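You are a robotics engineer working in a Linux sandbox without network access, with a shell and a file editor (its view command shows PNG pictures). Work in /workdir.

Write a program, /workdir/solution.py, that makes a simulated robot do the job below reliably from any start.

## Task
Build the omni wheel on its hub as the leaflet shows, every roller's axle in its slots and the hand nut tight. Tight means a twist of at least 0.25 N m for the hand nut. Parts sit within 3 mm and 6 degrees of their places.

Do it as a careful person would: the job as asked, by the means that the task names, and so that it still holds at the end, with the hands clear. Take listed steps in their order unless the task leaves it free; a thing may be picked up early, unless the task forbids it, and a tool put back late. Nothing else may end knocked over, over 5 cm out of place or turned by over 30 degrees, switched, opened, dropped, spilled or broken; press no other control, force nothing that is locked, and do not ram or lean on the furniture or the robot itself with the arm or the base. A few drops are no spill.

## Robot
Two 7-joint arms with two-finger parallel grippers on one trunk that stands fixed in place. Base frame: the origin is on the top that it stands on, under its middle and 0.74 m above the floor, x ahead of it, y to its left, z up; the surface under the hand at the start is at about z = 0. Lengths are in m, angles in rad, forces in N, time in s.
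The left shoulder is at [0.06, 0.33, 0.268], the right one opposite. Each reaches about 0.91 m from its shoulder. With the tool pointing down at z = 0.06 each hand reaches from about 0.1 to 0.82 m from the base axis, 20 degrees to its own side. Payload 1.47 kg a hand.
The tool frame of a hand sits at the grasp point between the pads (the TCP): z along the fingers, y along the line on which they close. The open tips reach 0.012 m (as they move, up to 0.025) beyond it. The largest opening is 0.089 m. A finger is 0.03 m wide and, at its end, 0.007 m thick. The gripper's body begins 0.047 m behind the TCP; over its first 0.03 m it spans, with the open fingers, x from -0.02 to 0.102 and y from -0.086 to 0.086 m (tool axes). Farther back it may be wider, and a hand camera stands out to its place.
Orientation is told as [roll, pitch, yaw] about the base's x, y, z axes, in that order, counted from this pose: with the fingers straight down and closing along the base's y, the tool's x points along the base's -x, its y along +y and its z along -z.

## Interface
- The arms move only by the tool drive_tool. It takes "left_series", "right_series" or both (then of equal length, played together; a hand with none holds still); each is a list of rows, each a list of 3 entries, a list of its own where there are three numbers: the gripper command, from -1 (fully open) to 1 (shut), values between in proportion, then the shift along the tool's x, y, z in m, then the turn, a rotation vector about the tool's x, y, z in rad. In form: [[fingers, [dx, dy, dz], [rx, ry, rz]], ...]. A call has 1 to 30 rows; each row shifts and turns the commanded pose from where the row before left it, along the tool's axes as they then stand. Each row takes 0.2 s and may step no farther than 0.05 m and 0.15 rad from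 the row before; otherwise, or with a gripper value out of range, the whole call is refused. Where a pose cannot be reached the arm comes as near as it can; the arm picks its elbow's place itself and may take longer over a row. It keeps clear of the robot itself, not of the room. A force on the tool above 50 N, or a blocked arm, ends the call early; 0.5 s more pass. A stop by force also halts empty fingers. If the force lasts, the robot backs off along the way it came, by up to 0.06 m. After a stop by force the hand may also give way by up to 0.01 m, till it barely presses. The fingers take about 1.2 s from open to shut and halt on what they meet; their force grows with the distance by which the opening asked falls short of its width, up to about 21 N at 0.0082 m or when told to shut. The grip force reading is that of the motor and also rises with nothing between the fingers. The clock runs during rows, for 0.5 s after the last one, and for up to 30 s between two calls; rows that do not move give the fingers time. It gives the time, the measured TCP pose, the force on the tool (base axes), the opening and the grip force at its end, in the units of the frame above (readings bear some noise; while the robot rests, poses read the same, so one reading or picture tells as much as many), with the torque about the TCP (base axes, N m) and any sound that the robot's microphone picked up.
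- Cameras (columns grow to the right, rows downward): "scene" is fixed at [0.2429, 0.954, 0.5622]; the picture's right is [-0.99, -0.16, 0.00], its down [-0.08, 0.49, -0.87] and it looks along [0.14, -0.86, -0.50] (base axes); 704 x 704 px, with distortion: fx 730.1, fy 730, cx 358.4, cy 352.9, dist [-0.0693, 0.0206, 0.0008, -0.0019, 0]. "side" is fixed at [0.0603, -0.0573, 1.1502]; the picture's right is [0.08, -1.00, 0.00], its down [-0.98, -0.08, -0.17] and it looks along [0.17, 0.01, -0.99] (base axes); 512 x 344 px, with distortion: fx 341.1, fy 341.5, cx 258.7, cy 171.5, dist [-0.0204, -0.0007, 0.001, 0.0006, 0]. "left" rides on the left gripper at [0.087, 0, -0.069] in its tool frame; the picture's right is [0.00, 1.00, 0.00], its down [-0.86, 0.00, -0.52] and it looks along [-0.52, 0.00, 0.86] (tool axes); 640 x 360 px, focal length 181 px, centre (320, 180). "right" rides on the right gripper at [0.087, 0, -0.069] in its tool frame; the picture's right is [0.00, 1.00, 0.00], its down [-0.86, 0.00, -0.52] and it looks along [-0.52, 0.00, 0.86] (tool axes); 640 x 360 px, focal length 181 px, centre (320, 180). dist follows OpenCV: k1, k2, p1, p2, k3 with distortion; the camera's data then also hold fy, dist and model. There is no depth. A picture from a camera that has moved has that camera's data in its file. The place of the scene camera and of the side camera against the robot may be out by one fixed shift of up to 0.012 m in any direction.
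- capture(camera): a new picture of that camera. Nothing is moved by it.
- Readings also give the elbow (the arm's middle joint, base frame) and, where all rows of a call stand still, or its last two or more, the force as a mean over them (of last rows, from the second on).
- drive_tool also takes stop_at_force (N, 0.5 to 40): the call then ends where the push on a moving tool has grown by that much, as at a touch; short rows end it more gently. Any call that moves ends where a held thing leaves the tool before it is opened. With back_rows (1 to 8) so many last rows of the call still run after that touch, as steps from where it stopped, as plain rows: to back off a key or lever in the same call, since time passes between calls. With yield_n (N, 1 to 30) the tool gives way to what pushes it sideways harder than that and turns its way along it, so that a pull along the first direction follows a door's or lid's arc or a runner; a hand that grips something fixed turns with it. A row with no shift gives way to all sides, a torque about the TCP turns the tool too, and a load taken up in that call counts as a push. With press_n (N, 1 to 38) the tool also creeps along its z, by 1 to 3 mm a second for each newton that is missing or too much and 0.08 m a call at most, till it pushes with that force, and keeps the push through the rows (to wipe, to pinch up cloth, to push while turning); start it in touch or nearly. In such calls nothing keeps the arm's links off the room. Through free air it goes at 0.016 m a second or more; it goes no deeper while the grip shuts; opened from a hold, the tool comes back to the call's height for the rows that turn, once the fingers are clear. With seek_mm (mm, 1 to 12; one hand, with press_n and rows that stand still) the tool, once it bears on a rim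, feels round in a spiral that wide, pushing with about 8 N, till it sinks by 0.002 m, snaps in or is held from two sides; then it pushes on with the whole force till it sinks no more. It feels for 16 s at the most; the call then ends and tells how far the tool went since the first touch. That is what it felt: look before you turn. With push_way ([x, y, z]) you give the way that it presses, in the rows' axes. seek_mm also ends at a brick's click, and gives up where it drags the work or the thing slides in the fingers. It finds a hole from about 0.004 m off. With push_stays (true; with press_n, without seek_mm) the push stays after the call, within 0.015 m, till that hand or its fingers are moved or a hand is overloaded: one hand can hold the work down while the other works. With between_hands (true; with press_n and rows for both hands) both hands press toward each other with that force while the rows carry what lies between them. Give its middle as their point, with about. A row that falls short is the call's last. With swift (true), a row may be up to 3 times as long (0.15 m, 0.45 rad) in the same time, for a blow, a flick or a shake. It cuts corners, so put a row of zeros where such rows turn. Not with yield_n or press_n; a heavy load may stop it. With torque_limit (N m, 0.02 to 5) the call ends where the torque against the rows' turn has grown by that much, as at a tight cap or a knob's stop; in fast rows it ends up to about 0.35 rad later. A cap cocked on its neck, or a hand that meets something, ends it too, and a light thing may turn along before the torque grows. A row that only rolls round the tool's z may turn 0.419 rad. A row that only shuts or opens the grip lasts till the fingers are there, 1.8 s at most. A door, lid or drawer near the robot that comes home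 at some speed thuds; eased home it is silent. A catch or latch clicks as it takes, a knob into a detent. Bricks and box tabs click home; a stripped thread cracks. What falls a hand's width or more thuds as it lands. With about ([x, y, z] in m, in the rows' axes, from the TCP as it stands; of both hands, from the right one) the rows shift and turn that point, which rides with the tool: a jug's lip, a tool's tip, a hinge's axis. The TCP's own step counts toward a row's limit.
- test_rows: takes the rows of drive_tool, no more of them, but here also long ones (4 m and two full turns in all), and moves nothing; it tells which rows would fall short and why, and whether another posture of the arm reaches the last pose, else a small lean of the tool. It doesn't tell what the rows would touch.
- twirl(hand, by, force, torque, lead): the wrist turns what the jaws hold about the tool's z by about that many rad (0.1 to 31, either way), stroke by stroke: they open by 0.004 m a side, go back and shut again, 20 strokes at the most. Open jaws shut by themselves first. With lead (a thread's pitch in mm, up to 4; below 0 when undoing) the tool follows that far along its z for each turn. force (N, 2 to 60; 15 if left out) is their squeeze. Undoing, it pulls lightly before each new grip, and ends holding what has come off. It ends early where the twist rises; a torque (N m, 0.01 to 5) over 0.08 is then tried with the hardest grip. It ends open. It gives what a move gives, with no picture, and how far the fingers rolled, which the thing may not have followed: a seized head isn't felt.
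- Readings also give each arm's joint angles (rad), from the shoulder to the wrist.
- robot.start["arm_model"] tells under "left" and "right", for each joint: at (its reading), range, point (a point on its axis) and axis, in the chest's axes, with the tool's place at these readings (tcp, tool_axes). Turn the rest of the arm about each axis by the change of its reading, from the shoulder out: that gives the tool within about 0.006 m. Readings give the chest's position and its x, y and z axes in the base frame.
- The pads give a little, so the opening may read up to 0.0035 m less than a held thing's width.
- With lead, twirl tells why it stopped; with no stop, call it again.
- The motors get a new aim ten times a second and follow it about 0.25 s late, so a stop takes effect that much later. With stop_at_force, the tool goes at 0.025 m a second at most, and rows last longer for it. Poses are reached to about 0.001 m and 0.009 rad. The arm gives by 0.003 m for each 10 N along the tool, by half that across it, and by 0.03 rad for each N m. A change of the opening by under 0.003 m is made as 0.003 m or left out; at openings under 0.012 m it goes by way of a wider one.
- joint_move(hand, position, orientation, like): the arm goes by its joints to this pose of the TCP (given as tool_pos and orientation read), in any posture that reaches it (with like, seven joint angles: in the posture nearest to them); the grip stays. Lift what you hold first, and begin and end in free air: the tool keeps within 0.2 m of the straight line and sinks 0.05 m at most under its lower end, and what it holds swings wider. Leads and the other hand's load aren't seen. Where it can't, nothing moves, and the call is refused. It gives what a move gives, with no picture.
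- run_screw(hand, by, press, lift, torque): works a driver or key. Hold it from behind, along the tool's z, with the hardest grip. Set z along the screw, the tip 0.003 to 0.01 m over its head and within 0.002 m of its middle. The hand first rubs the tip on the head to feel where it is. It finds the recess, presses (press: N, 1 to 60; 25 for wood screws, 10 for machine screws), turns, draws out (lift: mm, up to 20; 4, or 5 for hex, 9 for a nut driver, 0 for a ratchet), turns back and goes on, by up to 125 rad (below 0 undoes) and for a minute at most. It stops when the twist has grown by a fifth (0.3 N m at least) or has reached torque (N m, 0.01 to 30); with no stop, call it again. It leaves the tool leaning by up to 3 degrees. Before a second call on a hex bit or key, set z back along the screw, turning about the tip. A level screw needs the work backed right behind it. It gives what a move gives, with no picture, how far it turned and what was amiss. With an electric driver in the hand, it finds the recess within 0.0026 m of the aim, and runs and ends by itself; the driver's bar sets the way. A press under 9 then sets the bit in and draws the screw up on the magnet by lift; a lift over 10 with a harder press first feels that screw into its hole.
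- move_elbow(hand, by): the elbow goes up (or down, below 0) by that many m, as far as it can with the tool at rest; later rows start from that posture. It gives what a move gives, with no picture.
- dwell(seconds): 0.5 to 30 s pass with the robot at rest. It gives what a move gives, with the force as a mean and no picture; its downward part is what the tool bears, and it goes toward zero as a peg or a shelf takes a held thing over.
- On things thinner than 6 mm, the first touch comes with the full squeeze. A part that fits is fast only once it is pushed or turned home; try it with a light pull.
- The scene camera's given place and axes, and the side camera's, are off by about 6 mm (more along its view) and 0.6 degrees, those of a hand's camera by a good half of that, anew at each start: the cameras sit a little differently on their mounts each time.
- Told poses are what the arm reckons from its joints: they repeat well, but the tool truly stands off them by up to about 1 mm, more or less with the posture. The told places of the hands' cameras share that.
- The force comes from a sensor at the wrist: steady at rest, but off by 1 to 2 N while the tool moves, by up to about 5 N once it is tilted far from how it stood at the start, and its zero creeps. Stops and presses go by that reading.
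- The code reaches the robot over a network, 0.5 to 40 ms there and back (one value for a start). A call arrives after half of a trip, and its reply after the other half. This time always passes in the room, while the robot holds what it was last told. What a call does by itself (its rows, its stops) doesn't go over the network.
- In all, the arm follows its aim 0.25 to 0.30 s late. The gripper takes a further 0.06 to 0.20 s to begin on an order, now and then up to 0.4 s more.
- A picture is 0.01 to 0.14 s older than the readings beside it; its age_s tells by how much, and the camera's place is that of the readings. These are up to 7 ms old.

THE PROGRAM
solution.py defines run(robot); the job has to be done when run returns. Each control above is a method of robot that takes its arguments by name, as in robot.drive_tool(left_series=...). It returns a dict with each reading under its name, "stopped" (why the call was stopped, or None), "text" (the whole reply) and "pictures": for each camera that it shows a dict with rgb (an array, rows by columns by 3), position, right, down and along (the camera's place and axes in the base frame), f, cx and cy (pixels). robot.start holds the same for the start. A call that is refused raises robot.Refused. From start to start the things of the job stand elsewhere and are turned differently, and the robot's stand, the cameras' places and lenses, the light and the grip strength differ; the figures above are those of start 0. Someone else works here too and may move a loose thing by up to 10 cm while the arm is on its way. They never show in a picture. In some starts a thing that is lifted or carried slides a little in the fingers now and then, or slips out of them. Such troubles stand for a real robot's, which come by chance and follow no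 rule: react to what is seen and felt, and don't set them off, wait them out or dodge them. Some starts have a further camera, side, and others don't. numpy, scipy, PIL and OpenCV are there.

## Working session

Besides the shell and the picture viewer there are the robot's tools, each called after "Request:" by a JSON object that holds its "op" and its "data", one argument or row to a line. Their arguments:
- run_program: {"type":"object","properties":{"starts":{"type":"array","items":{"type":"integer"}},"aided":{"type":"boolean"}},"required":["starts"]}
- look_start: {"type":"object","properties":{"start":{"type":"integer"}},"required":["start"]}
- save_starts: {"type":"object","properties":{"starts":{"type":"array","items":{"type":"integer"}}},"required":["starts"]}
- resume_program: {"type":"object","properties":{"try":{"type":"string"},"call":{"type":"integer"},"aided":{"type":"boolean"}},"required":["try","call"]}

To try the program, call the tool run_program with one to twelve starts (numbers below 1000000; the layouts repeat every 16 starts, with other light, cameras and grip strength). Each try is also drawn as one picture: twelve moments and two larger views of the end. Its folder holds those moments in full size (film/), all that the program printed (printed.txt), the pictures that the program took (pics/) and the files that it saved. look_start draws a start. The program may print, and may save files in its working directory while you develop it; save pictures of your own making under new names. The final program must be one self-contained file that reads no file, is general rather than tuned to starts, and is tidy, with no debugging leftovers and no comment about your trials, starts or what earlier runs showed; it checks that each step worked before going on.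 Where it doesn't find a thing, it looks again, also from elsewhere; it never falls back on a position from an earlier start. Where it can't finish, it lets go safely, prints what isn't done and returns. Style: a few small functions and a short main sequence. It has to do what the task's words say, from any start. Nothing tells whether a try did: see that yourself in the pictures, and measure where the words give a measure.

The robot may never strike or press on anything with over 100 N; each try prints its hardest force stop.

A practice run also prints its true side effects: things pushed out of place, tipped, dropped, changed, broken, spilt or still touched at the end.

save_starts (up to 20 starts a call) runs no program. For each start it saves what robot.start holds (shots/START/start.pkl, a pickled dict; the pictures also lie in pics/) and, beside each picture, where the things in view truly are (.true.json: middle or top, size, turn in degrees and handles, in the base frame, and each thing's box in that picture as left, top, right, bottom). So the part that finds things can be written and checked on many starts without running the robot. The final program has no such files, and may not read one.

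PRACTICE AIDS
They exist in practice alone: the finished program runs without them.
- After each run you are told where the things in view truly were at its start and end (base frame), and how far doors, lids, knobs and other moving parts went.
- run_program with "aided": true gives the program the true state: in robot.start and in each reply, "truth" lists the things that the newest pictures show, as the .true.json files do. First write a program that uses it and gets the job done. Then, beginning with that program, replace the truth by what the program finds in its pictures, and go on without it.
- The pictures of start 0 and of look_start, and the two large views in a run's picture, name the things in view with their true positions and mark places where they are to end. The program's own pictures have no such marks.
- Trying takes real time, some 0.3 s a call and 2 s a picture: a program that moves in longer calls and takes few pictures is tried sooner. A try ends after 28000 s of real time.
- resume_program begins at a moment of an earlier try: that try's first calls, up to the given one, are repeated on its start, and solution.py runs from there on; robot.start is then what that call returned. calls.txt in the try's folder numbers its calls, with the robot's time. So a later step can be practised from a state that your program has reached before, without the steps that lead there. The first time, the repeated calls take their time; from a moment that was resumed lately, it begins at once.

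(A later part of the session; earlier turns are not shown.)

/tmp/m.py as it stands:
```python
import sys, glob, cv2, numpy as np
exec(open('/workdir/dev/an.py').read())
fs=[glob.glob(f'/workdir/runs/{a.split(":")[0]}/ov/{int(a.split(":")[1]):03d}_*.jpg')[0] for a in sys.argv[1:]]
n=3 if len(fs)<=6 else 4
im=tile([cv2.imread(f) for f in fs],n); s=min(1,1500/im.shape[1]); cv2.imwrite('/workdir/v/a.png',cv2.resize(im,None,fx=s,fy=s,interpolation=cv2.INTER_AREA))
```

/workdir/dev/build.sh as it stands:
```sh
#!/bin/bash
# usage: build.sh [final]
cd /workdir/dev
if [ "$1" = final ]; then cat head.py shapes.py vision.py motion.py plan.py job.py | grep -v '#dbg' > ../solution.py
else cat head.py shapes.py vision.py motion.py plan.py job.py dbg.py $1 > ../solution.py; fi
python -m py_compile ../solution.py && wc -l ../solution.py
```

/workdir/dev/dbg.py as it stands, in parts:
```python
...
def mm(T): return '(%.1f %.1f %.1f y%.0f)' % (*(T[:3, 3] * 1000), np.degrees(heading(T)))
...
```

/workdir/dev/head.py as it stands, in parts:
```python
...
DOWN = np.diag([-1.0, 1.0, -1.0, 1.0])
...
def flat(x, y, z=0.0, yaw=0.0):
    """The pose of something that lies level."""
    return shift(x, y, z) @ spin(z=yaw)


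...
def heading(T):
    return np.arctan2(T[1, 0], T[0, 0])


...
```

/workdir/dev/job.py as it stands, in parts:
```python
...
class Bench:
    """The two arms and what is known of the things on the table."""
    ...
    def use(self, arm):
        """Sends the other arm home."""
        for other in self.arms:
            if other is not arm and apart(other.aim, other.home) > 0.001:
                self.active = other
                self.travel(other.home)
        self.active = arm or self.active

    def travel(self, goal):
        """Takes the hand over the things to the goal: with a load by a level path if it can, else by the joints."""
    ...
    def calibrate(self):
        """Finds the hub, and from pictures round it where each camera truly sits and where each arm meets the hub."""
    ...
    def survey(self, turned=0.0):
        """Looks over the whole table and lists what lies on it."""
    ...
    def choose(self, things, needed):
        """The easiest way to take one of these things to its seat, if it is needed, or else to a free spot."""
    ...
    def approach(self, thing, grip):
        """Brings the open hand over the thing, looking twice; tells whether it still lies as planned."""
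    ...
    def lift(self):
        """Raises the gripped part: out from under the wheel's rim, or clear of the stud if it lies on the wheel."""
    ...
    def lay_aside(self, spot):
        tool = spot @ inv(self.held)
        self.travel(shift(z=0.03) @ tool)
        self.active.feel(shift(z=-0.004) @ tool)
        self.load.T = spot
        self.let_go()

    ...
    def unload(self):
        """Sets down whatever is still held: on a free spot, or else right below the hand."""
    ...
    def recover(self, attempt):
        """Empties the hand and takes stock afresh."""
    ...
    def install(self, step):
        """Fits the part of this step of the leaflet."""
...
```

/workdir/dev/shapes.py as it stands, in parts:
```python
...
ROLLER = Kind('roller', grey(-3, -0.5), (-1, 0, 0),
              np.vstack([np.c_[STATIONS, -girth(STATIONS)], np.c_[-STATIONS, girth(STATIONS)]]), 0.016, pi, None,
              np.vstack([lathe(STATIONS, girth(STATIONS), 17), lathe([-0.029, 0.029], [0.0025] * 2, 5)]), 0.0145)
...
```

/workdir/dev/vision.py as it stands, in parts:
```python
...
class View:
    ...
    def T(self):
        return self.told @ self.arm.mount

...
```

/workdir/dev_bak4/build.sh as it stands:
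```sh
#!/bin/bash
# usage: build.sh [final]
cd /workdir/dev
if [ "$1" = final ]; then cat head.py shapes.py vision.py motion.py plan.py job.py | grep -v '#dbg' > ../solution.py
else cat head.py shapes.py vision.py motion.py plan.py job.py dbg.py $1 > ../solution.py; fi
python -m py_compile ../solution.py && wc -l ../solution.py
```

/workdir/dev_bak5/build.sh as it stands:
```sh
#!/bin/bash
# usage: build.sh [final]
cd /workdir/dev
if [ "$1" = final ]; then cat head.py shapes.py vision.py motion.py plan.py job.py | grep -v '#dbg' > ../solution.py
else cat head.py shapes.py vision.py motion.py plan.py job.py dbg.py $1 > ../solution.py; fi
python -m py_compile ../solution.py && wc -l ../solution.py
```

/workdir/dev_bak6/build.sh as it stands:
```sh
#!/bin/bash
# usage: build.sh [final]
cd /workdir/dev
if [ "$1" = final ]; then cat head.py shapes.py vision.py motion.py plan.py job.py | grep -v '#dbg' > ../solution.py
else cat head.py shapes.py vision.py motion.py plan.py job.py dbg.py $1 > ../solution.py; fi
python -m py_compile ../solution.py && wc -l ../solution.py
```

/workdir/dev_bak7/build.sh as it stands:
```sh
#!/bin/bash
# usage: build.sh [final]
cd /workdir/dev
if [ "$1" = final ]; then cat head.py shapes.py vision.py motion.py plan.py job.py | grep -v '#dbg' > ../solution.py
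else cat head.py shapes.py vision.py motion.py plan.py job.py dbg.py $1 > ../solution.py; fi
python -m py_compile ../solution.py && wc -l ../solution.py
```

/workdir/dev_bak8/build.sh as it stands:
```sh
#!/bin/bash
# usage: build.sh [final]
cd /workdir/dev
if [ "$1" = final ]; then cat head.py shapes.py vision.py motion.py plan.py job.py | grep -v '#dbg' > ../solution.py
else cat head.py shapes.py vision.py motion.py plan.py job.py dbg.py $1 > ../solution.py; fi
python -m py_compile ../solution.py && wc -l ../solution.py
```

Request:
{"op": "run_program", "data": {
  "starts": [1,2,4,6,7,8,10,11,13,14,15,16]
}}

```text
start 1: the program ran to its end; ended at 1024 s after 762 calls; force stops 0; side effects: none; picture: runs/044_start1/film.png
truly, at the start (base frame, m): lower spider middle [0.137, -0.046, 0.005], turned 56.0 degrees; double spider middle [0.435, -0.002, 0.013], turned -55.0 degrees; top spider middle [0.398, 0.209, 0.008], turned -32.0 degrees; wheel roller middle [0.211, -0.264, 0.014], turned 49.0 degrees; wheel roller middle [0.19, -0.346, 0.014], turned 21.0 degrees; wheel roller middle [0.322, -0.614, 0.014], turned -32.0 degrees; wheel roller middle [0.476, -0.454, 0.014], turned -1.0 degrees; wheel roller middle [0.379, -0.258, 0.016], turned -163.0 degrees; wheel roller middle [0.532, -0.381, 0.014], turned 7.0 degrees; wheel roller middle [0.209, -0.18, 0.014], turned 168.0 degrees; wheel roller middle [0.305, -0.33, 0.018], turned -118.0 degrees; thick washer middle [0.541, -0.256, 0.005], turned -179.0 degrees; hand nut middle [0.449, -0.208, 0.009], turned 116.0 degrees; wheel hub middle [0.295, -0.15, 0.062], turned -90.0 degrees; wheel leaflet middle [0.7, -0.11, 0.133], turned -91.0 degrees; tennis ball middle [0.178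, 0.149, 0.037], turned 63.0 degrees
truly, at the end (base frame, m): lower spider middle [0.295, -0.15, 0.04], turned 2.0 degrees; double spider middle [0.295, -0.15, 0.058], turned -89.0 degrees; top spider middle [0.295, -0.15, 0.078], turned -179.0 degrees; wheel roller middle [0.263, -0.184, 0.068], turned -133.0 degrees; wheel roller middle [0.261, -0.117, 0.068], turned 136.0 degrees; wheel roller middle [0.329, -0.182, 0.068], turned 136.0 degrees; wheel roller middle [0.248, -0.151, 0.042], turned 2.0 degrees; wheel roller middle [0.327, -0.116, 0.068], turned -7.0 degrees; wheel roller middle [0.294, -0.103, 0.042], turned 92.0 degrees; wheel roller middle [0.342, -0.148, 0.042], turned -178.0 degrees; wheel roller middle [0.296, -0.197, 0.042], turned 92.0 degrees; thick washer middle [0.295, -0.15, 0.09], turned -82.0 degrees; hand nut middle [0.295, -0.15, 0.104], turned 165.0 degrees
roller: left the tool, forced (385.3 -219.7 173.2 y117)
roller: left the tool, forced (316.0 -170.4 203.3 y40)
roller: left the tool, forced (294.0 -197.6 195.8 y110)
hand nut: left the tool, forced (415.9 -181.5 159.5 y-62)
The wheel is built.

start 2: the program ran to its end; ended at 887 s after 683 calls; force stops 0; side effects: none; picture: runs/044_start2/film.png
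truly, at the start (base frame, m): lower spider middle [0.128, 0.158, 0.005], turned 141.0 degrees; double spider middle [0.414, 0.159, 0.013], turned -99.0 degrees; top spider middle [0.439, 0.414, 0.008], turned -99.0 degrees; wheel roller middle [0.195, -0.11, 0.014], turned 55.0 degrees; wheel roller middle [0.114, -0.229, 0.014], turned 125.0 degrees; wheel roller middle [0.543, -0.255, 0.014], turned -99.0 degrees; wheel roller middle [0.4, -0.283, 0.018], turned 171.0 degrees; wheel roller middle [0.239, -0.037, 0.014], turned 120.0 degrees; wheel roller middle [0.246, -0.379, 0.014], turned -122.0 degrees; wheel roller middle [0.561, -0.052, 0.014], turned -157.0 degrees; wheel roller middle [0.352, -0.02, 0.014], turned -82.0 degrees; thick washer middle [0.42, 0.034, 0.005], turned 166.0 degrees; hand nut middle [0.551, 0.199, 0.009], turned -36.0 degrees; wheel hub middle [0.295, 0.05, 0.062], turned -90.0 degrees; tennis ball middle [0.289, 0.367, 0.037], turned 112.0 degrees; small green dish middle [0.289, 0.367, 0.01], turned -68.0 degrees
truly, at the end (base frame, m): lower spider middle [0.295, 0.05, 0.04], turned 91.0 degrees; double spider middle [0.295, 0.05, 0.058], turned -89.0 degrees; top spider middle [0.295, 0.05, 0.078], turned 91.0 degrees; wheel roller middle [0.294, 0.097, 0.042], turned 91.0 degrees; wheel roller middle [0.262, 0.083, 0.068], turned 136.0 degrees; wheel roller middle [0.296, 0.003, 0.042], turned 91.0 degrees; wheel roller middle [0.329, 0.017, 0.068], turned 136.0 degrees; wheel roller middle [0.262, 0.016, 0.068], turned 45.0 degrees; wheel roller middle [0.328, 0.084, 0.068], turned -134.0 degrees; wheel roller middle [0.248, 0.05, 0.042], turned 1.0 degrees; wheel roller middle [0.342, 0.051, 0.042], turned 1.0 degrees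; thick washer middle [0.296, 0.05, 0.09], turned -163.0 degrees; hand nut middle [0.295, 0.05, 0.104], turned 164.0 degrees; tennis ball middle [0.289, 0.367, 0.037], turned 112.0 degrees; small green dish middle [0.289, 0.367, 0.01], turned -68.0 degrees
lower spider: left the tool, forced (186.8 106.7 159.9 y-89)
double spider: left the tool, forced (294.9 50.4 160.7 y-45)
hand nut: left the tool, forced (442.9 105.3 159.8 y-106)
The wheel is built.

start 4: the program ran to its end; ended at 1286 s after 1000 calls; force stops 0; side effects: none; picture: runs/044_start4/film.png
truly, at the start (base frame, m): lower spider middle [0.182, 0.184, 0.005], turned -142.0 degrees; double spider middle [0.383, 0.226, 0.013], turned -20.0 degrees; top spider middle [0.371, 0.491, 0.008], turned -145.0 degrees; wheel roller middle [0.061, 0.094, 0.014], turned 31.0 degrees; wheel roller middle [0.357, -0.272, 0.022], turned 116.0 degrees; wheel roller middle [0.369, -0.06, 0.016], turned -3.0 degrees; wheel roller middle [0.197, -0.274, 0.014], turned 63.0 degrees; wheel roller middle [0.496, -0.294, 0.014], turned 51.0 degrees; wheel roller middle [0.321, -0.046, 0.014], turned -129.0 degrees; wheel roller middle [0.071, -0.076, 0.014], turned 73.0 degrees; wheel roller middle [0.368, 0.073, 0.014], turned -161.0 degrees; thick washer middle [0.116, 0.017, 0.005], turned 91.0 degrees; hand nut middle [0.453, 0.01, 0.009], turned 26.0 degrees; wheel hub middle [0.245, 0.05, 0.062], turned -90.0 degrees; wheel leaflet middle [0.631, 0.061, 0.133], turned -89.0 degrees; tennis ball middle [0.188, 0.378, 0.037], turned 66.0 degrees
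truly, at the end (base frame, m): lower spider middle [0.245, 0.05, 0.04], turned 92.0 degrees; double spider middle [0.245, 0.05, 0.058], turned -89.0 degrees; top spider middle [0.245, 0.05, 0.078], turned 1.0 degrees; wheel roller middle [0.246, 0.003, 0.042], turned -89.0 degrees; wheel roller middle [0.278, 0.084, 0.068], turned -134.0 degrees; wheel roller middle [0.279, 0.017, 0.068], turned -44.0 degrees; wheel roller middle [0.244, 0.097, 0.042], turned 91.0 degrees; wheel roller middle [0.292, 0.051, 0.042], turned 2.0 degrees; wheel roller middle [0.213, 0.016, 0.068], turned 46.0 degrees; wheel roller middle [0.198, 0.049, 0.042], turned 1.0 degrees; wheel roller middle [0.212, 0.082, 0.068], turned -44.0 degrees; thick washer middle [0.246, 0.05, 0.09], turned -27.0 degrees; hand nut middle [0.245, 0.05, 0.104], turned -23.0 degrees; tennis ball middle [0.188, 0.378, 0.037], turned 66.0 degrees; small green dish middle [0.188, 0.378, 0.01], turned -114.0 degrees
lower spider: right hand out of reach, approached as far as the arm can
lower spider: left the tool, forced (226.8 90.8 159.9 y-137)
roller: left the tool, forced (330.8 69.1 165.5 y-12)
double spider: left the tool, forced (245.3 49.1 144.4 y-135)
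roller: left the tool, forced (311.7 9.4 181.8 y73)
top spider: left the tool, forced (434.2 450.6 161.1 y-70)
hand nut: left the tool, forced (244.7 49.9 137.3 y-120)
The wheel is built.

start 6: the program ran to its end; ended at 1111 s after 1034 calls; force stops 0; side effects: none; picture: runs/044_start6/film.png
truly, at the start (base frame, m): lower spider middle [0.059, 0.147, 0.005], turned 43.0 degrees; double spider middle [0.411, 0.277, 0.013], turned -165.0 degrees; top spider middle [0.372, 0.509, 0.008], turned 164.0 degrees; wheel roller middle [0.175, -0.034, 0.014], turned -6.0 degrees; wheel roller middle [0.467, 0.133, 0.014], turned -153.0 degrees; wheel roller middle [0.303, -0.134, 0.018], turned 77.0 degrees; wheel roller middle [0.263, -0.267, 0.015], turned -32.0 degrees; wheel roller middle [0.447, -0.121, 0.014], turned 71.0 degrees; wheel roller middle [0.357, 0.039, 0.014], turned 138.0 degrees; wheel roller middle [0.488, -0.013, 0.014], turned -37.0 degrees; wheel roller middle [0.152, 0.031, 0.014], turned -96.0 degrees; thick washer middle [0.357, 0.162, 0.005], turned -7.0 degrees; hand nut middle [0.254, 0.019, 0.009], turned -61.0 degrees; wheel hub middle [0.245, 0.1, 0.062], turned -90.0 degrees; wheel leaflet middle [0.648, 0.142, 0.133], turned -86.0 degrees
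truly, at the end (base frame, m): lower spider middle [0.245, 0.1, 0.041], turned -90.0 degrees; double spider middle [0.245, 0.1, 0.058], turned -180.0 degrees; top spider middle [0.372, 0.509, 0.008], turned 164.0 degrees; wheel roller middle [0.292, 0.1, 0.042], turned 0.0 degrees; wheel roller middle [0.245, 0.147, 0.042], turned -90.0 degrees; wheel roller middle [0.278, 0.067, 0.068], turned -44.0 degrees; wheel roller middle [0.435, -0.05, 0.029], turned -100.0 degrees; wheel roller middle [0.198, 0.1, 0.042], turned 0.0 degrees; wheel roller middle [0.278, 0.133, 0.068], turned -135.0 degrees; wheel roller middle [0.244, 0.053, 0.042], turned -90.0 degrees; wheel roller middle [0.212, 0.066, 0.068], turned 45.0 degrees; thick washer middle [0.357, 0.162, 0.005], turned -7.0 degrees; hand nut middle [0.254, 0.019, 0.009], turned -61.0 degrees; tennis ball middle [0.128, 0.444, 0.037], turned 82.0 degrees; small green dish middle [0.128, 0.444, 0.01], turned -98.0 degrees
roller: left the tool, forced (268.1 26.5 196.0 y-113)
roller: left the tool, forced (153.4 23.7 160.0 y-14)
roller: it is not where it was
roller: right hand out of reach, approached as far as the arm can
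roller: it is not where it was
roller: there is no way to take it
Not finished: the roller could not be fitted. Left to fit: roller, top spider, washer, hand nut

start 7: the program ran to its end; ended at 1189 s after 1023 calls; force stops 0; side effects: none; picture: runs/044_start7/film.png
truly, at the start (base frame, m): lower spider middle [0.222, 0.222, 0.005], turned 69.0 degrees; double spider middle [0.383, 0.219, 0.013], turned -84.0 degrees; top spider middle [0.523, 0.445, 0.008], turned 70.0 degrees; wheel roller middle [0.405, -0.306, 0.017], turned -166.0 degrees; wheel roller middle [0.151, 0.002, 0.014], turned -45.0 degrees; wheel roller middle [0.179, -0.244, 0.014], turned 129.0 degrees; wheel roller middle [0.537, -0.118, 0.014], turned -94.0 degrees; wheel roller middle [0.426, 0.052, 0.014], turned -25.0 degrees; wheel roller middle [0.145, -0.154, 0.014], turned 172.0 degrees; wheel roller middle [0.562, -0.302, 0.014], turned 48.0 degrees; wheel roller middle [0.418, -0.371, 0.014], turned -76.0 degrees; thick washer middle [0.559, -0.219, 0.005], turned 6.0 degrees; hand nut middle [0.499, 0.027, 0.009], turned 86.0 degrees; wheel hub middle [0.295, 0.05, 0.062], turned -90.0 degrees; wheel leaflet middle [0.69, 0.088, 0.133], turned -91.0 degrees
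truly, at the end (base frame, m): lower spider middle [0.295, 0.05, 0.04], turned -89.0 degrees; double spider middle [0.295, 0.05, 0.058], turned -89.0 degrees; top spider middle [0.295, 0.05, 0.078], turned 1.0 degrees; wheel roller middle [0.328, 0.084, 0.068], turned -134.0 degrees; wheel roller middle [0.342, 0.051, 0.042], turned 1.0 degrees; wheel roller middle [0.261, 0.083, 0.068], turned 136.0 degrees; wheel roller middle [0.294, 0.097, 0.042], turned -89.0 degrees; wheel roller middle [0.296, 0.003, 0.042], turned -89.0 degrees; wheel roller middle [0.262, 0.016, 0.068], turned -134.0 degrees; wheel roller middle [0.248, 0.049, 0.042], turned -135.0 degrees; wheel roller middle [0.329, 0.018, 0.068], turned -44.0 degrees; thick washer middle [0.295, 0.05, 0.09], turned 101.0 degrees; hand nut middle [0.295, 0.05, 0.104], turned 43.0 degrees; tennis ball middle [0.231, 0.388, 0.037], turned 97.0 degrees; small green dish middle [0.231, 0.388, 0.01], turned -83.0 degrees
roller: left the tool, forced (474.7 -97.4 169.2 y111)
double spider: left the tool, forced (294.5 50.7 145.2 y-135)
roller: left the tool, forced (222.8 -121.1 169.3 y4)
roller: left the tool, forced (392.0 -229.2 159.8 y-71)
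roller: left the tool, forced (203.6 -90.6 159.6 y-40)
top spider: left the tool, forced (294.6 50.8 139.4 y-180)
washer: left the tool, forced (293.8 50.3 159.9 y-30)
The wheel is built.

start 8: the program ran to its end; ended at 835 s after 611 calls; force stops 0; side effects: none; picture: runs/044_start8/film.png
truly, at the start (base frame, m): lower spider middle [0.409, 0.147, 0.005], turned -10.0 degrees; double spider middle [0.432, 0.307, 0.013], turned -84.0 degrees; top spider middle [0.438, 0.47, 0.008], turned 5.0 degrees; wheel roller middle [0.287, 0.265, 0.014], turned 53.0 degrees; wheel roller middle [0.242, -0.352, 0.014], turned -156.0 degrees; wheel roller middle [0.344, -0.32, 0.014], turned -144.0 degrees; wheel roller middle [0.375, 0.029, 0.014], turned 127.0 degrees; wheel roller middle [0.402, 0.098, 0.015], turned 98.0 degrees; wheel roller middle [0.186, -0.041, 0.014], turned -99.0 degrees; wheel roller middle [0.452, -0.22, 0.014], turned 91.0 degrees; wheel roller middle [0.229, -0.265, 0.014], turned -133.0 degrees; thick washer middle [0.098, -0.053, 0.005], turned -28.0 degrees; hand nut middle [0.465, -0.156, 0.009], turned -75.0 degrees; wheel hub middle [0.245, 0.1, 0.062], turned -90.0 degrees; tennis ball middle [0.219, 0.381, 0.037], turned 61.0 degrees; wheel leaflet middle [0.638, 0.047, 0.133], turned -85.0 degrees
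truly, at the end (base frame, m): lower spider middle [0.245, 0.1, 0.04], turned -178.0 degrees; double spider middle [0.245, 0.1, 0.058], turned -89.0 degrees; top spider middle [0.245, 0.1, 0.078], turned -179.0 degrees; wheel roller middle [0.292, 0.101, 0.042], turned 1.0 degrees; wheel roller middle [0.211, 0.133, 0.068], turned -44.0 degrees; wheel roller middle [0.244, 0.147, 0.042], turned -88.0 degrees; wheel roller middle [0.277, 0.134, 0.068], turned -134.0 degrees; wheel roller middle [0.246, 0.053, 0.042], turned -88.0 degrees; wheel roller middle [0.212, 0.066, 0.068], turned -134.0 degrees; wheel roller middle [0.198, 0.099, 0.042], turned -179.0 degrees; wheel roller middle [0.279, 0.068, 0.068], turned 137.0 degrees; thick washer middle [0.245, 0.1, 0.09], turned 107.0 degrees; hand nut middle [0.245, 0.1, 0.104], turned -77.0 degrees; tennis ball middle [0.219, 0.381, 0.037], turned 61.0 degrees; small green dish middle [0.219, 0.381, 0.01], turned -119.0 degrees
lower spider: left the tool, forced (460.2 0.1 64.6 y180)
top spider: left the tool, forced (368.2 194.5 159.3 y-144)
washer: the fingers missed it
The wheel is built.

start 10: the program ran to its end; ended at 1513 s after 1397 calls; force stops 0; side effects: none; picture: runs/044_start10/film.png
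truly, at the start (base frame, m): lower spider middle [0.192, 0.171, 0.005], turned -100.0 degrees; double spider middle [0.443, 0.123, 0.013], turned -103.0 degrees; top spider middle [0.412, 0.411, 0.008], turned 161.0 degrees; wheel roller middle [0.231, -0.056, 0.014], turned 99.0 degrees; wheel roller middle [0.17, 0.012, 0.014], turned -58.0 degrees; wheel roller middle [0.408, -0.4, 0.014], turned -82.0 degrees; wheel roller middle [0.314, -0.353, 0.014], turned -150.0 degrees; wheel roller middle [0.218, -0.128, 0.014], turned 77.0 degrees; wheel roller middle [0.444, 0.0, 0.014], turned -92.0 degrees; wheel roller middle [0.544, -0.181, 0.014], turned 153.0 degrees; wheel roller middle [0.145, -0.193, 0.014], turned 29.0 degrees; thick washer middle [0.314, 0.131, 0.005], turned -84.0 degrees; hand nut middle [0.52, -0.017, 0.009], turned 36.0 degrees; wheel hub middle [0.295, 0.05, 0.062], turned -90.0 degrees; wheel leaflet middle [0.696, 0.049, 0.133], turned -89.0 degrees
truly, at the end (base frame, m): lower spider middle [0.295, 0.05, 0.041], turned -90.0 degrees; double spider middle [0.295, 0.05, 0.058], turned -180.0 degrees; top spider middle [0.294, 0.05, 0.079], turned 0.0 degrees; wheel roller middle [0.248, 0.05, 0.042], turned 0.0 degrees; wheel roller middle [0.342, 0.05, 0.042], turned 0.0 degrees; wheel roller middle [0.261, 0.083, 0.068], turned 135.0 degrees; wheel roller middle [0.328, 0.017, 0.068], turned 136.0 degrees; wheel roller middle [0.295, 0.003, 0.042], turned -90.0 degrees; wheel roller middle [0.294, 0.097, 0.042], turned -90.0 degrees; wheel roller middle [0.327, 0.083, 0.068], turned -135.0 degrees; wheel roller middle [0.262, 0.017, 0.068], turned 45.0 degrees; thick washer middle [0.295, 0.055, 0.102], turned -169.0 degrees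; hand nut middle [0.52, -0.017, 0.009], turned 36.0 degrees; tennis ball middle [0.225, 0.404, 0.037], turned 58.0 degrees; small green dish middle [0.225, 0.404, 0.01], turned -122.0 degrees
lower spider: left the tool, forced (186.2 119.0 160.1 y58)
roller: left the tool, forced (436.2 -239.9 176.3 y111)
roller: left hand out of reach, approached as far as the arm can
washer: left the tool, forced (300.4 47.4 134.2 y-30)
washer: there is no way to take it
washer: there is no way to take it
washer: there is no way to take it
washer: there is no way to take it
washer: there is no way to take it
washer: there is no way to take it
washer: there is no way to take it
washer: there is no way to take it
washer: there is no way to take it
Not finished: the washer could not be fitted. Left to fit: washer, hand nut

start 11: the program ran to its end; ended at 939 s after 722 calls; force stops 0; side effects: none; picture: runs/044_start11/film.png
truly, at the start (base frame, m): lower spider middle [0.17, 0.048, 0.005], turned -116.0 degrees; double spider middle [0.454, 0.126, 0.013], turned 67.0 degrees; top spider middle [0.504, 0.328, 0.008], turned 103.0 degrees; wheel roller middle [0.163, -0.03, 0.014], turned -101.0 degrees; wheel roller middle [0.172, -0.234, 0.014], turned -90.0 degrees; wheel roller middle [0.383, -0.126, 0.015], turned -64.0 degrees; wheel roller middle [0.227, -0.475, 0.014], turned 9.0 degrees; wheel roller middle [0.154, -0.09, 0.014], turned 120.0 degrees; wheel roller middle [0.431, -0.457, 0.014], turned -85.0 degrees; wheel roller middle [0.471, -0.167, 0.014], turned -12.0 degrees; wheel roller middle [0.413, -0.013, 0.014], turned 161.0 degrees; thick washer middle [0.511, -0.038, 0.005], turned -127.0 degrees; hand nut middle [0.498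, -0.31, 0.009], turned -103.0 degrees; wheel leaflet middle [0.687, -0.108, 0.133], turned -85.0 degrees; wheel hub middle [0.295, -0.05, 0.062], turned -90.0 degrees
truly, at the end (base frame, m): lower spider middle [0.295, -0.05, 0.04], turned 91.0 degrees; double spider middle [0.295, -0.05, 0.058], turned 1.0 degrees; top spider middle [0.295, -0.05, 0.078], turned 1.0 degrees; wheel roller middle [0.248, -0.051, 0.042], turned -179.0 degrees; wheel roller middle [0.329, -0.082, 0.068], turned 136.0 degrees; wheel roller middle [0.294, -0.003, 0.042], turned 91.0 degrees; wheel roller middle [0.262, -0.017, 0.068], turned 136.0 degrees; wheel roller middle [0.296, -0.097, 0.042], turned 91.0 degrees; wheel roller middle [0.328, -0.016, 0.068], turned 46.0 degrees; wheel roller middle [0.263, -0.084, 0.068], turned 46.0 degrees; wheel roller middle [0.342, -0.049, 0.042], turned -179.0 degrees; thick washer middle [0.295, -0.05, 0.09], turned -123.0 degrees; hand nut middle [0.295, -0.05, 0.104], turned 103.0 degrees
lower spider: left the tool, forced (295.7 -48.7 132.2 y180)
roller: left the tool, forced (294.7 -48.9 180.2 y0)
roller: stopped in row 11 (right hand): the held thing left the tool; the commanded pose is now the measured one
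roller: stopped in row 14 (right hand): the held thing left the tool; the commanded pose is now the measured one
The wheel is built.

start 13: the program ran to its end; ended at 869 s after 631 calls; force stops 0; side effects: none; picture: runs/044_start13/film.png
truly, at the start (base frame, m): lower spider middle [0.151, 0.147, 0.005], turned 24.0 degrees; double spider middle [0.485, 0.089, 0.013], turned -148.0 degrees; top spider middle [0.409, 0.285, 0.008], turned 88.0 degrees; wheel roller middle [0.337, 0.074, 0.014], turned -4.0 degrees; wheel roller middle [0.509, -0.303, 0.014], turned 82.0 degrees; wheel roller middle [0.425, -0.06, 0.014], turned -32.0 degrees; wheel roller middle [0.165, -0.154, 0.014], turned -30.0 degrees; wheel roller middle [0.269, -0.287, 0.015], turned -80.0 degrees; wheel roller middle [0.233, -0.15, 0.014], turned 171.0 degrees; wheel roller middle [0.3, -0.512, 0.014], turned 122.0 degrees; wheel roller middle [0.346, -0.285, 0.018], turned 104.0 degrees; thick washer middle [0.206, -0.029, 0.005], turned 80.0 degrees; hand nut middle [0.286, 0.16, 0.009], turned -7.0 degrees; wheel hub middle [0.295, -0.05, 0.062], turned -90.0 degrees; wheel leaflet middle [0.695, -0.022, 0.133], turned -87.0 degrees; tennis ball middle [0.215, 0.289, 0.037], turned 97.0 degrees
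truly, at the end (base frame, m): lower spider middle [0.295, -0.05, 0.04], turned -89.0 degrees; double spider middle [0.295, -0.05, 0.058], turned -179.0 degrees; top spider middle [0.295, -0.05, 0.078], turned 1.0 degrees; wheel roller middle [0.248, -0.051, 0.042], turned -179.0 degrees; wheel roller middle [0.341, -0.049, 0.042], turned 1.0 degrees; wheel roller middle [0.294, -0.003, 0.042], turned 91.0 degrees; wheel roller middle [0.328, -0.082, 0.068], turned -44.0 degrees; wheel roller middle [0.328, -0.016, 0.068], turned 46.0 degrees; wheel roller middle [0.262, -0.083, 0.068], turned -130.0 degrees; wheel roller middle [0.295, -0.097, 0.042], turned 91.0 degrees; wheel roller middle [0.261, -0.017, 0.068], turned -44.0 degrees; thick washer middle [0.295, -0.049, 0.09], turned -129.0 degrees; hand nut middle [0.295, -0.05, 0.104], turned -12.0 degrees; tennis ball middle [0.215, 0.289, 0.037], turned 97.0 degrees; small green dish middle [0.215, 0.289, 0.01], turned -83.0 degrees
double spider: left the tool, forced (294.1 -49.2 144.2 y-45)
roller: left the tool, forced (236.2 -124.5 171.4 y-39)
The wheel is built.

start 14: the program ran to its end; ended at 853 s after 662 calls; force stops 0; side effects: none; picture: runs/044_start14/film.png
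truly, at the start (base frame, m): lower spider middle [0.284, 0.244, 0.005], turned 16.0 degrees; double spider middle [0.459, 0.248, 0.013], turned -103.0 degrees; top spider middle [0.455, 0.441, 0.008], turned -36.0 degrees; wheel roller middle [0.29, -0.007, 0.015], turned -19.0 degrees; wheel roller middle [0.156, 0.088, 0.014], turned -95.0 degrees; wheel roller middle [0.223, -0.112, 0.014], turned -71.0 degrees; wheel roller middle [0.363, -0.022, 0.018], turned 77.0 degrees; wheel roller middle [0.474, 0.114, 0.014], turned 162.0 degrees; wheel roller middle [0.505, -0.078, 0.014], turned 103.0 degrees; wheel roller middle [0.123, -0.229, 0.014], turned -5.0 degrees; wheel roller middle [0.463, -0.21, 0.014], turned -10.0 degrees; thick washer middle [0.502, 0.037, 0.005], turned 101.0 degrees; hand nut middle [0.393, 0.054, 0.009], turned 154.0 degrees; wheel hub middle [0.295, 0.1, 0.062], turned -90.0 degrees; wheel leaflet middle [0.676, 0.063, 0.133], turned -88.0 degrees
truly, at the end (base frame, m): lower spider middle [0.295, 0.1, 0.04], turned -89.0 degrees; double spider middle [0.295, 0.1, 0.058], turned -179.0 degrees; top spider middle [0.295, 0.1, 0.078], turned -179.0 degrees; wheel roller middle [0.342, 0.102, 0.042], turned 1.0 degrees; wheel roller middle [0.328, 0.134, 0.068], turned 46.0 degrees; wheel roller middle [0.294, 0.147, 0.042], turned 92.0 degrees; wheel roller middle [0.329, 0.067, 0.068], turned 136.0 degrees; wheel roller middle [0.296, 0.054, 0.042], turned 91.0 degrees; wheel roller middle [0.248, 0.099, 0.042], turned 1.0 degrees; wheel roller middle [0.262, 0.132, 0.068], turned -44.0 degrees; wheel roller middle [0.263, 0.066, 0.068], turned -134.0 degrees; thick washer middle [0.295, 0.1, 0.09], turned -107.0 degrees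; hand nut middle [0.295, 0.1, 0.104], turned -16.0 degrees; tennis ball middle [0.188, 0.436, 0.037], turned 76.0 degrees; small green dish middle [0.188, 0.436, 0.01], turned -104.0 degrees
lower spider: left the tool, forced (295.5 99.4 159.7 y180)
roller: left the tool, forced (345.9 10.0 172.0 y47)
The wheel is built.

start 15: the program ran to its end; ended at 1074 s after 800 calls; force stops 0; side effects: none; picture: runs/044_start15/film.png
truly, at the start (base frame, m): lower spider middle [0.153, 0.195, 0.005], turned -142.0 degrees; double spider middle [0.428, 0.239, 0.013], turned 159.0 degrees; top spider middle [0.405, 0.42, 0.008], turned 148.0 degrees; wheel roller middle [0.567, -0.236, 0.014], turned 130.0 degrees; wheel roller middle [0.368, -0.023, 0.014], turned 19.0 degrees; wheel roller middle [0.119, -0.091, 0.014], turned -140.0 degrees; wheel roller middle [0.179, -0.007, 0.014], turned 84.0 degrees; wheel roller middle [0.448, -0.049, 0.014], turned 15.0 degrees; wheel roller middle [0.202, -0.222, 0.014], turned 156.0 degrees; wheel roller middle [0.295, -0.377, 0.014], turned -48.0 degrees; wheel roller middle [0.314, -0.125, 0.018], turned -72.0 degrees; thick washer middle [0.554, 0.096, 0.005], turned 120.0 degrees; hand nut middle [0.384, 0.081, 0.009], turned -114.0 degrees; wheel hub middle [0.295, 0.05, 0.062], turned -90.0 degrees; wheel leaflet middle [0.703, 0.068, 0.133], turned -91.0 degrees
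truly, at the end (base frame, m): lower spider middle [0.295, 0.05, 0.04], turned -178.0 degrees; double spider middle [0.295, 0.05, 0.058], turned -178.0 degrees; top spider middle [0.295, 0.05, 0.078], turned 2.0 degrees; wheel roller middle [0.342, 0.052, 0.042], turned -178.0 degrees; wheel roller middle [0.327, 0.084, 0.068], turned 46.0 degrees; wheel roller middle [0.261, 0.082, 0.068], turned -43.0 degrees; wheel roller middle [0.248, 0.049, 0.042], turned 2.0 degrees; wheel roller middle [0.294, 0.097, 0.042], turned 92.0 degrees; wheel roller middle [0.329, 0.018, 0.068], turned 137.0 degrees; wheel roller middle [0.296, 0.003, 0.042], turned -88.0 degrees; wheel roller middle [0.263, 0.016, 0.068], turned -133.0 degrees; thick washer middle [0.294, 0.05, 0.09], turned -164.0 degrees; hand nut middle [0.295, 0.05, 0.104], turned -15.0 degrees; tennis ball middle [0.197, 0.411, 0.037], turned 72.0 degrees; small green dish middle [0.197, 0.411, 0.01], turned -108.0 degrees
lower spider: left the tool, forced (243.1 89.9 160.5 y-135)
roller: left the tool, forced (434.4 -35.7 162.2 y22)
double spider: left the tool, forced (382.4 144.5 160.7 y-97)
washer: left the tool, forced (358.9 45.8 160.0 y-68)
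hand nut: left the tool, forced (340.5 81.2 160.1 y75)
The wheel is built.

start 16: the program ran to its end; ended at 1008 s after 787 calls; force stops 0; side effects: none; picture: runs/044_start16/film.png
truly, at the start (base frame, m): lower spider middle [0.248, 0.155, 0.005], turned -129.0 degrees; double spider middle [0.493, 0.187, 0.013], turned -102.0 degrees; top spider middle [0.447, 0.426, 0.008], turned 20.0 degrees; wheel roller middle [0.368, -0.372, 0.014], turned 8.0 degrees; wheel roller middle [0.56, -0.302, 0.014], turned -79.0 degrees; wheel roller middle [0.156, -0.087, 0.014], turned -47.0 degrees; wheel roller middle [0.22, 0.012, 0.014], turned -13.0 degrees; wheel roller middle [0.267, -0.105, 0.014], turned 104.0 degrees; wheel roller middle [0.495, -0.132, 0.014], turned 104.0 degrees; wheel roller middle [0.129, -0.211, 0.014], turned -94.0 degrees; wheel roller middle [0.484, -0.056, 0.014], turned -101.0 degrees; thick washer middle [0.442, 0.036, 0.005], turned 97.0 degrees; hand nut middle [0.573, -0.225, 0.009], turned 71.0 degrees; wheel hub middle [0.295, 0.0, 0.062], turned -90.0 degrees; wheel leaflet middle [0.687, 0.069, 0.133], turned -91.0 degrees
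truly, at the end (base frame, m): lower spider middle [0.295, 0.0, 0.04], turned -180.0 degrees; double spider middle [0.295, 0.0, 0.058], turned -90.0 degrees; top spider middle [0.295, 0.0, 0.078], turned -90.0 degrees; wheel roller middle [0.328, 0.034, 0.068], turned -135.0 degrees; wheel roller middle [0.328, -0.033, 0.068], turned -45.0 degrees; wheel roller middle [0.248, -0.001, 0.042], turned -179.0 degrees; wheel roller middle [0.342, 0.0, 0.042], turned -180.0 degrees; wheel roller middle [0.295, 0.047, 0.042], turned -90.0 degrees; wheel roller middle [0.295, -0.047, 0.042], turned 91.0 degrees; wheel roller middle [0.262, -0.034, 0.068], turned -115.0 degrees; wheel roller middle [0.262, 0.033, 0.068], turned -45.0 degrees; thick washer middle [0.295, 0.0, 0.09], turned 168.0 degrees; hand nut middle [0.295, 0.0, 0.104], turned -17.0 degrees; tennis ball middle [0.27, 0.31, 0.037], turned 88.0 degrees; small green dish middle [0.27, 0.31, 0.01], turned -92.0 degrees
double spider: left the tool, forced (341.2 24.5 159.9 y-120)
roller: left the tool, forced (295.0 0.8 207.2 y45)
washer: left the tool, forced (407.6 20.7 159.6 y-100)
hand nut: left the tool, forced (294.6 -0.2 138.3 y-60)
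The wheel is built.
```

```bash
cd /workdir; for r in 044_start6 044_start10; do echo == $r; grep -v '^test\|force on the tool changed' runs/$r/log.txt | sed 's/  */ /g; s/\[ /[/g' | grep -v '^find \(hand\|washer\|top\|double\)' | cut -c1-170 | tail -$([ $r = 044_start6 ] && echo 42 || echo 8); ls runs/$r/ov | grep jpg | tail -12 | tr '\n' ' '; done; grep -c 'swing loaded\|set down here' runs/044_*/log.txt | tr '\n' ' '
```

```text
== 044_start6
in hand [1.28 -0. -0.68] [0.33 -2.92 -11.47] 0.97 0.0581
spider [0.22 -0.17 0. 0. -0. 2.12] 0.8852
lowered -0.0615 [0.02 -0.01 0.06 0. -2. 0.89]
check 0.0514 1.1094 [-0.1, 0.1, -0.1] 724.1
check 0.0441 1.2788 [-0.1, 0.3, 0.1] 726.8
PLAN roller left 8.0 (439.6 -48.9 13.7 y163) [0. 0. -0.02 0. 0. 0. ] 0.029 0.043 spot (460.0 0.0 14.5 y0) [0.54 -0.78 0.03 3.62 0.11 0.36 -0. ] [0.52 -0.69 0.03 0.69 0. -
again (445.8 -51.0 27.6 y160) [-0.98 0.13 15.29 -9.14 297.65 -39.56] 0.5802
PLAN roller right 3.5 (445.8 -51.0 27.6 y160) [0. 0. -0.02 0. 0. -1.57] 0.058 0.072 seat (211.8 133.6 68.2 y-135) [0.48 0.62 0.04 2.54 0.03 0.07 -0. ] [0.49 1.25 0.08 2.0
again (442.2 -52.0 24.4 y166) [2.77 2.14 -3.44 41. -708.17 88.8 ] 0.673
PLAN roller right 8.5 (442.2 -52.0 24.4 y-14) [0. 0. -0.02 0. 0. 0. ] 0.029 0.043 spot (460.0 0.0 14.5 y0) [0.48 0.6 0.04 0.97 0.51 0.66 -0. ] [0.52 0.69 0.03 0.69 0. -0.
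again (440.3 -51.7 24.4 y-31) [-1.31 -0.54 -1.21 214.19 -63.11 -204.01] 0.6036
PLAN roller right 8.5 (440.3 -51.7 24.4 y-31) [0. 0. -0.02 0. 0. 0. ] 0.029 0.043 spot (460.0 0.0 14.5 y0) [0.48 0.61 0.04 1.15 0.41 0.67 -0. ] [0.52 0.69 0.03 0.69 0. -0
again (443.8 -52.8 30.2 y-21) [-1.68 0.87 6.57 -117.98 -178.62 140.84] 0.6278
PLAN roller right 3.7 (443.8 -52.8 30.2 y-21) [0. 0. -0.02 0. 0. -1.57] 0.058 0.072 seat (211.8 133.6 68.2 y-135) [0.48 0.61 0.04 5.69 0.22 0.57 -0. ] [0.49 1.25 0.08 2.0
stopped right hand out of reach, approached as far as the arm can (599.2 -150.1 211.3 y149) [-0.9, 0.1, 0.4] 0.0721
swing refused (606.1 -114.9 280.0 y-111) [0.59 0.38 0.28 5.45 0.22 0.57 -0. ]
stopped right hand out of reach, approached as far as the arm can (599.5 -151.1 213.1 y149) [-0.9, 0.1, -0.1] 0.0721
roller: right hand out of reach, approached as far as the arm can
find roller [(0.32, '(435.7 -49.5 29.6 y169)'), (0.15, '(199.8 53.4 27.1 y142)')]
hunt roller 0.0634 (306.2 51.2 88.8 y64) [-0.14 0.12 0.98]
hunt roller 0.0868 (214.6 69.1 74.7 y-49) [0.32 0.12 0.94]
hunt roller 0.193 (441.4 -41.7 21.4 y48) [0.1 0.07 0.99]
PLAN roller right 3.0 (441.4 -41.7 21.4 y48) [0. 0. -0.02 0. 0. -1.57] 0.058 0.072 seat (211.8 133.6 68.2 y-135) [0.48 0.65 0.04 4.52 -0.09 0.08 0. ] [0.49 1.25 0.08 2.04
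again (445.0 -47.9 35.0 y10) [-3.81 -6.77 13.2 -2.96 -233.86 -662.26] 0.4699
PLAN roller right 3.0 (445.0 -47.9 35.0 y10) [0. 0. -0.02 0. 0. -1.57] 0.058 0.072 seat (211.8 133.6 68.2 y-135) [0.48 0.63 0.05 5.17 0.02 -0.12 0. ] [0.49 1.25 0.08 2.04
again (443.6 -48.7 35.0 y6) [-1.5 -0.55 0.19 -9.7 0. -76.68] 0.3252
find roller [(0.2, '(431.8 -57.3 30.0 y-118)')]
roller: it is not where it was
find roller [(0.2, '(269.9 149.8 14.5 y138)'), (0.19, '(428.7 -57.3 17.0 y50)')]
hunt roller 0.0923 (438.8 -51.2 21.4 y-26) [0.9 0.15 0.41]
hunt roller 0.0957 (215.2 68.6 74.9 y-43) [0.19 0.06 0.98]
hunt roller 0.2361 (434.9 -49.7 30.3 y27) [0.35 0.94 0.01]
roller: there is no way to take it
find roller [(0.2, '(434.1 -53.1 28.3 y68)'), (0.14, '(200.4 53.3 27.1 y142)')]
hunt roller 0.0914 (302.8 51.8 87.2 y63) [-0.28 0.17 0.94]
hunt roller 0.0828 (214.1 69.5 75.7 y-48) [-0.04 0.36 0.93]
hunt roller 0.1862 (441.9 -41.8 20.8 y47) [0.3 -0.11 0.95]
PLAN roller right 3.0 (441.9 -41.8 20.8 y47) [0. 0. -0.02 0. 0. -1.57] 0.058 0.072 seat (211.8 133.6 68.2 y-135) [0.48 0.65 0.04 4.53 -0.1 0.09 0. ] [0.49 1.25 0.08 2.04 
again (441.1 -49.4 21.7 y4) [-6.21 -4.52 0.1 76.58 -55.08 -757.21] 0.5256
PLAN roller right 3.0 (441.1 -49.4 21.7 y4) [0. 0. -0.02 0. 0. -1.57] 0.058 0.072 seat (211.8 133.6 68.2 y-135) [0.47 0.63 0.04 5.28 -0. 0.07 0. ] [0.49 1.25 0.08 2.04 -0
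again (441.3 -50.4 14.5 y-11) [0.69 -1.01 -7.17 9.28 -71.45 -258.1 ] 0.5572
Not finished: the roller could not be fitted. Left to fit: roller, top spider, washer, hand nut
067_hunt.jpg 068_hunt.jpg 069_again.jpg 070_lost.jpg 071_hunt.jpg 072_hunt.jpg 073_hunt.jpg 074_hunt.jpg 075_hunt.jpg 076_hunt.jpg 077_again.jpg 078_again.jpg == 044_start10
hunt washer 0.2532 (98.5 371.7 0.4 y-132) [-0.27 -0.55 0.79]
washer: there is no way to take it
hunt washer 0.0 (294.9 50.3 86.2 y0) [0. -0. 1.]
hunt washer 0.182 (246.9 16.2 15.3 y155) [-0.89 -0.36 0.28]
washer: there is no way to take it
hunt washer 0.16 (243.0 83.4 10.5 y56) [-0.8 0.52 0.3 ]
washer: there is no way to take it
Not finished: the washer could not be fitted. Left to fit: washer, hand nut
074_hunt.jpg 075_hunt.jpg 076_hunt.jpg 077_hunt.jpg 078_hunt.jpg 079_hunt.jpg 080_hunt.jpg 081_hunt.jpg 082_hunt.jpg 083_hunt.jpg 084_hunt.jpg 085_hunt.jpg runs/044_start1/log.txt:0 runs/044_start10/log.txt:0 runs/044_start11/log.txt:0 runs/044_start13/log.txt:0 runs/044_start14/log.txt:0 runs/044_start15/log.txt:0 runs/044_start16/log.txt:0 runs/044_start2/log.txt:0 runs/044_start4/log.txt:0 runs/044_start6/log.txt:0 runs/044_start7/log.txt:0 runs/044_start8/log.txt:0 
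```

```bash
cd /workdir; ls runs/044_start10/ov | grep jpg | sed -n '48,64p' | tr '\n' ' '; python /tmp/m.py 044_start6:77 044_start6:78 044_start6:73 044_start10:57 044_start10:58 044_start10:84; grep -A8 'washer: left' runs/044_start10/log.txt | grep -v '^test' | sed 's/  */ /g; s/\[ /[/g' | cut -c1-170
```

```text
048_check.jpg 049_again.jpg 050_again.jpg 051_again.jpg 052_held.jpg 053_spider.jpg 054_check.jpg 055_again.jpg 056_again.jpg 057_held.jpg 058_again.jpg 059_again.jpg 060_hunt.jpg 061_hunt.jpg 062_hunt.jpg 063_hunt.jpg 064_hunt.jpg washer: left the tool, forced (300.4 47.4 134.2 y-30)
find washer [(0.23, '(113.6 -313.4 0.0 y13)'), (0.19, '(620.6 -145.6 23.9 y16)')]
find hand nut [(0.79, '(519.5 -14.8 0.0 y-24)')]
hunt washer 0.095 (248.5 87.1 11.3 y-133) [-0.4 0.71 0.57]
```

View /workdir/v/a.png

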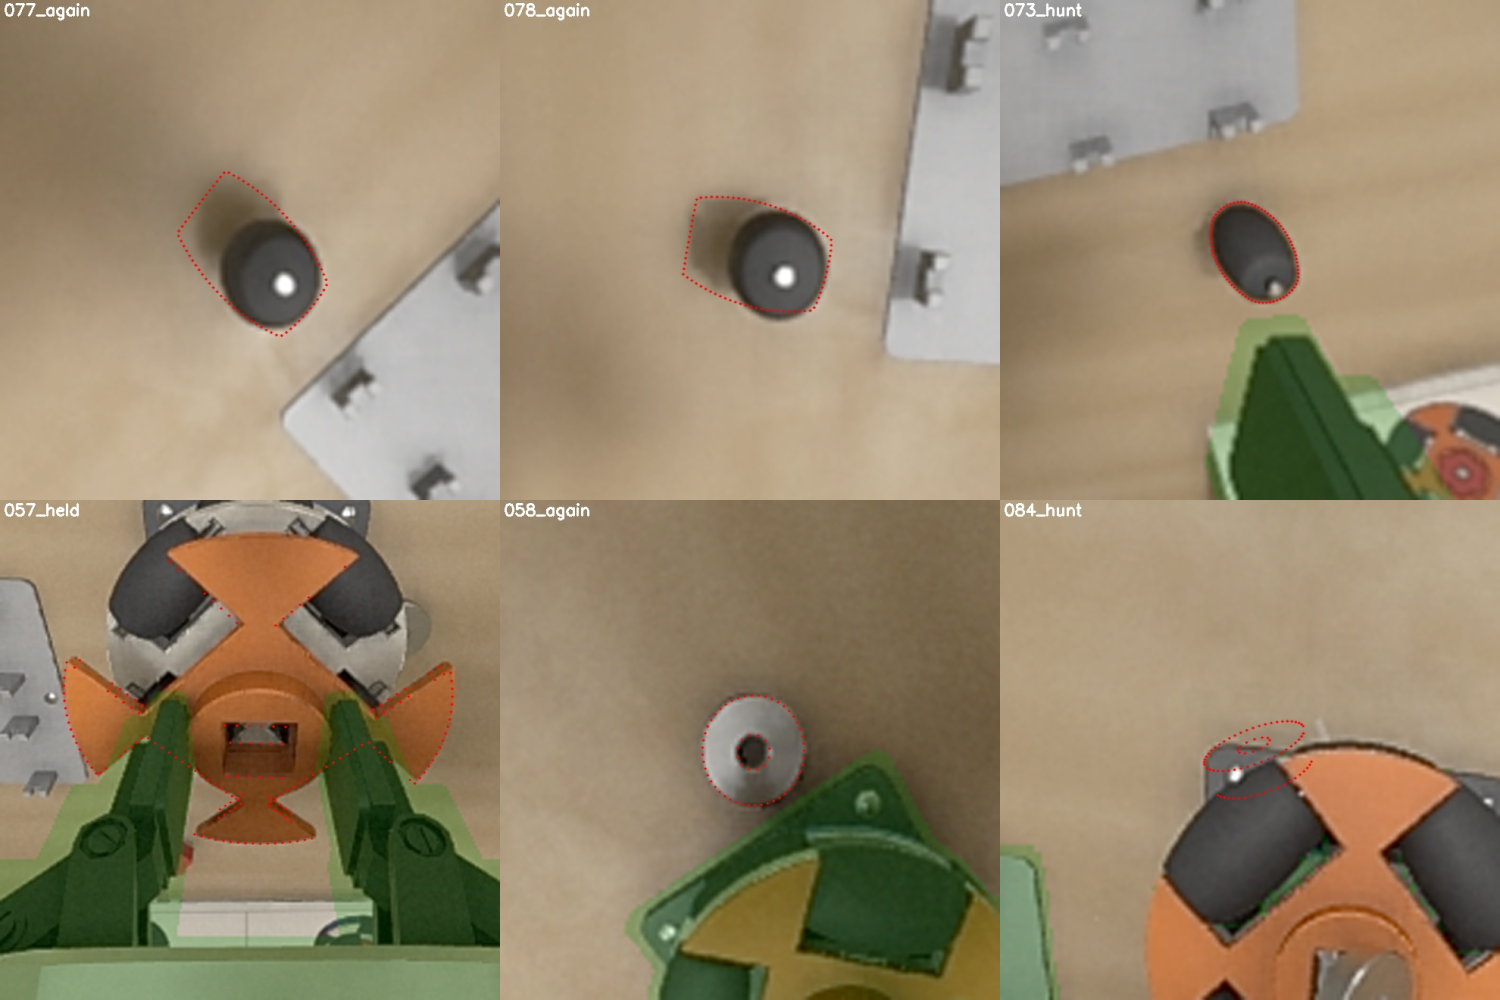

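```bash
cd /workdir; cat > dev/x12.py <<'E'
# experiment: rollers in awkward places by the trunk; and setting down without a free spot
def _run(robot):
    rng = np.random.default_rng(int(robot.start['pictures']['left']['rgb'].sum()))
    bench = Bench(robot); bench.use(None); bench.calibrate(); bench.survey(); bench.install(0)
    def take():
        for _ in range(3):
            thing, grip, target, final = bench.choose([t for t in bench.loose if t.kind is ROLLER], False)
            if bench.approach(thing, grip): break
        bench.take(thing, grip); bench.lift(); return thing
    thing = take(); bench.travel(flat(.36, -.4 if bench.active.sign < 0 else .36, .16, heading(bench.active.aim @ DOWN)) @ DOWN)
    bench.spots = lambda t: []
    bench.unload(); del bench.spots; print('R unloaded at', mm(bench.active.T)); bench.survey()
    for step in (1, 2, 3):
        try:
            thing = take(); arm = bench.active
            spots = [(rng.random() - 6, flat(rng.uniform(0, .06), rng.uniform(.1, .22) * rng.choice([-1, 1]), ROLLER.rest, rng.uniform(0, 6.3))) for _ in range(40)]
            spot = bench.target(thing, inv(bench.held), arm.width, spots)
            bench.lay_aside(spot); print('R put', mm(spot))
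        except (Mishap, TypeError) as e:
            print('R setup', str(e)[:50]); bench.recover(1); continue
        due = bench.due
        bench.due = lambda kind: sorted(due(kind), key=lambda t: t.T[0, 3])[:1]
        bench.install(len(bench.built)); del bench.due; print('R built', len(bench.built))
    bench.use(None)
E
dev/build.sh x12.py
```

```text
1347 ../solution.py
```

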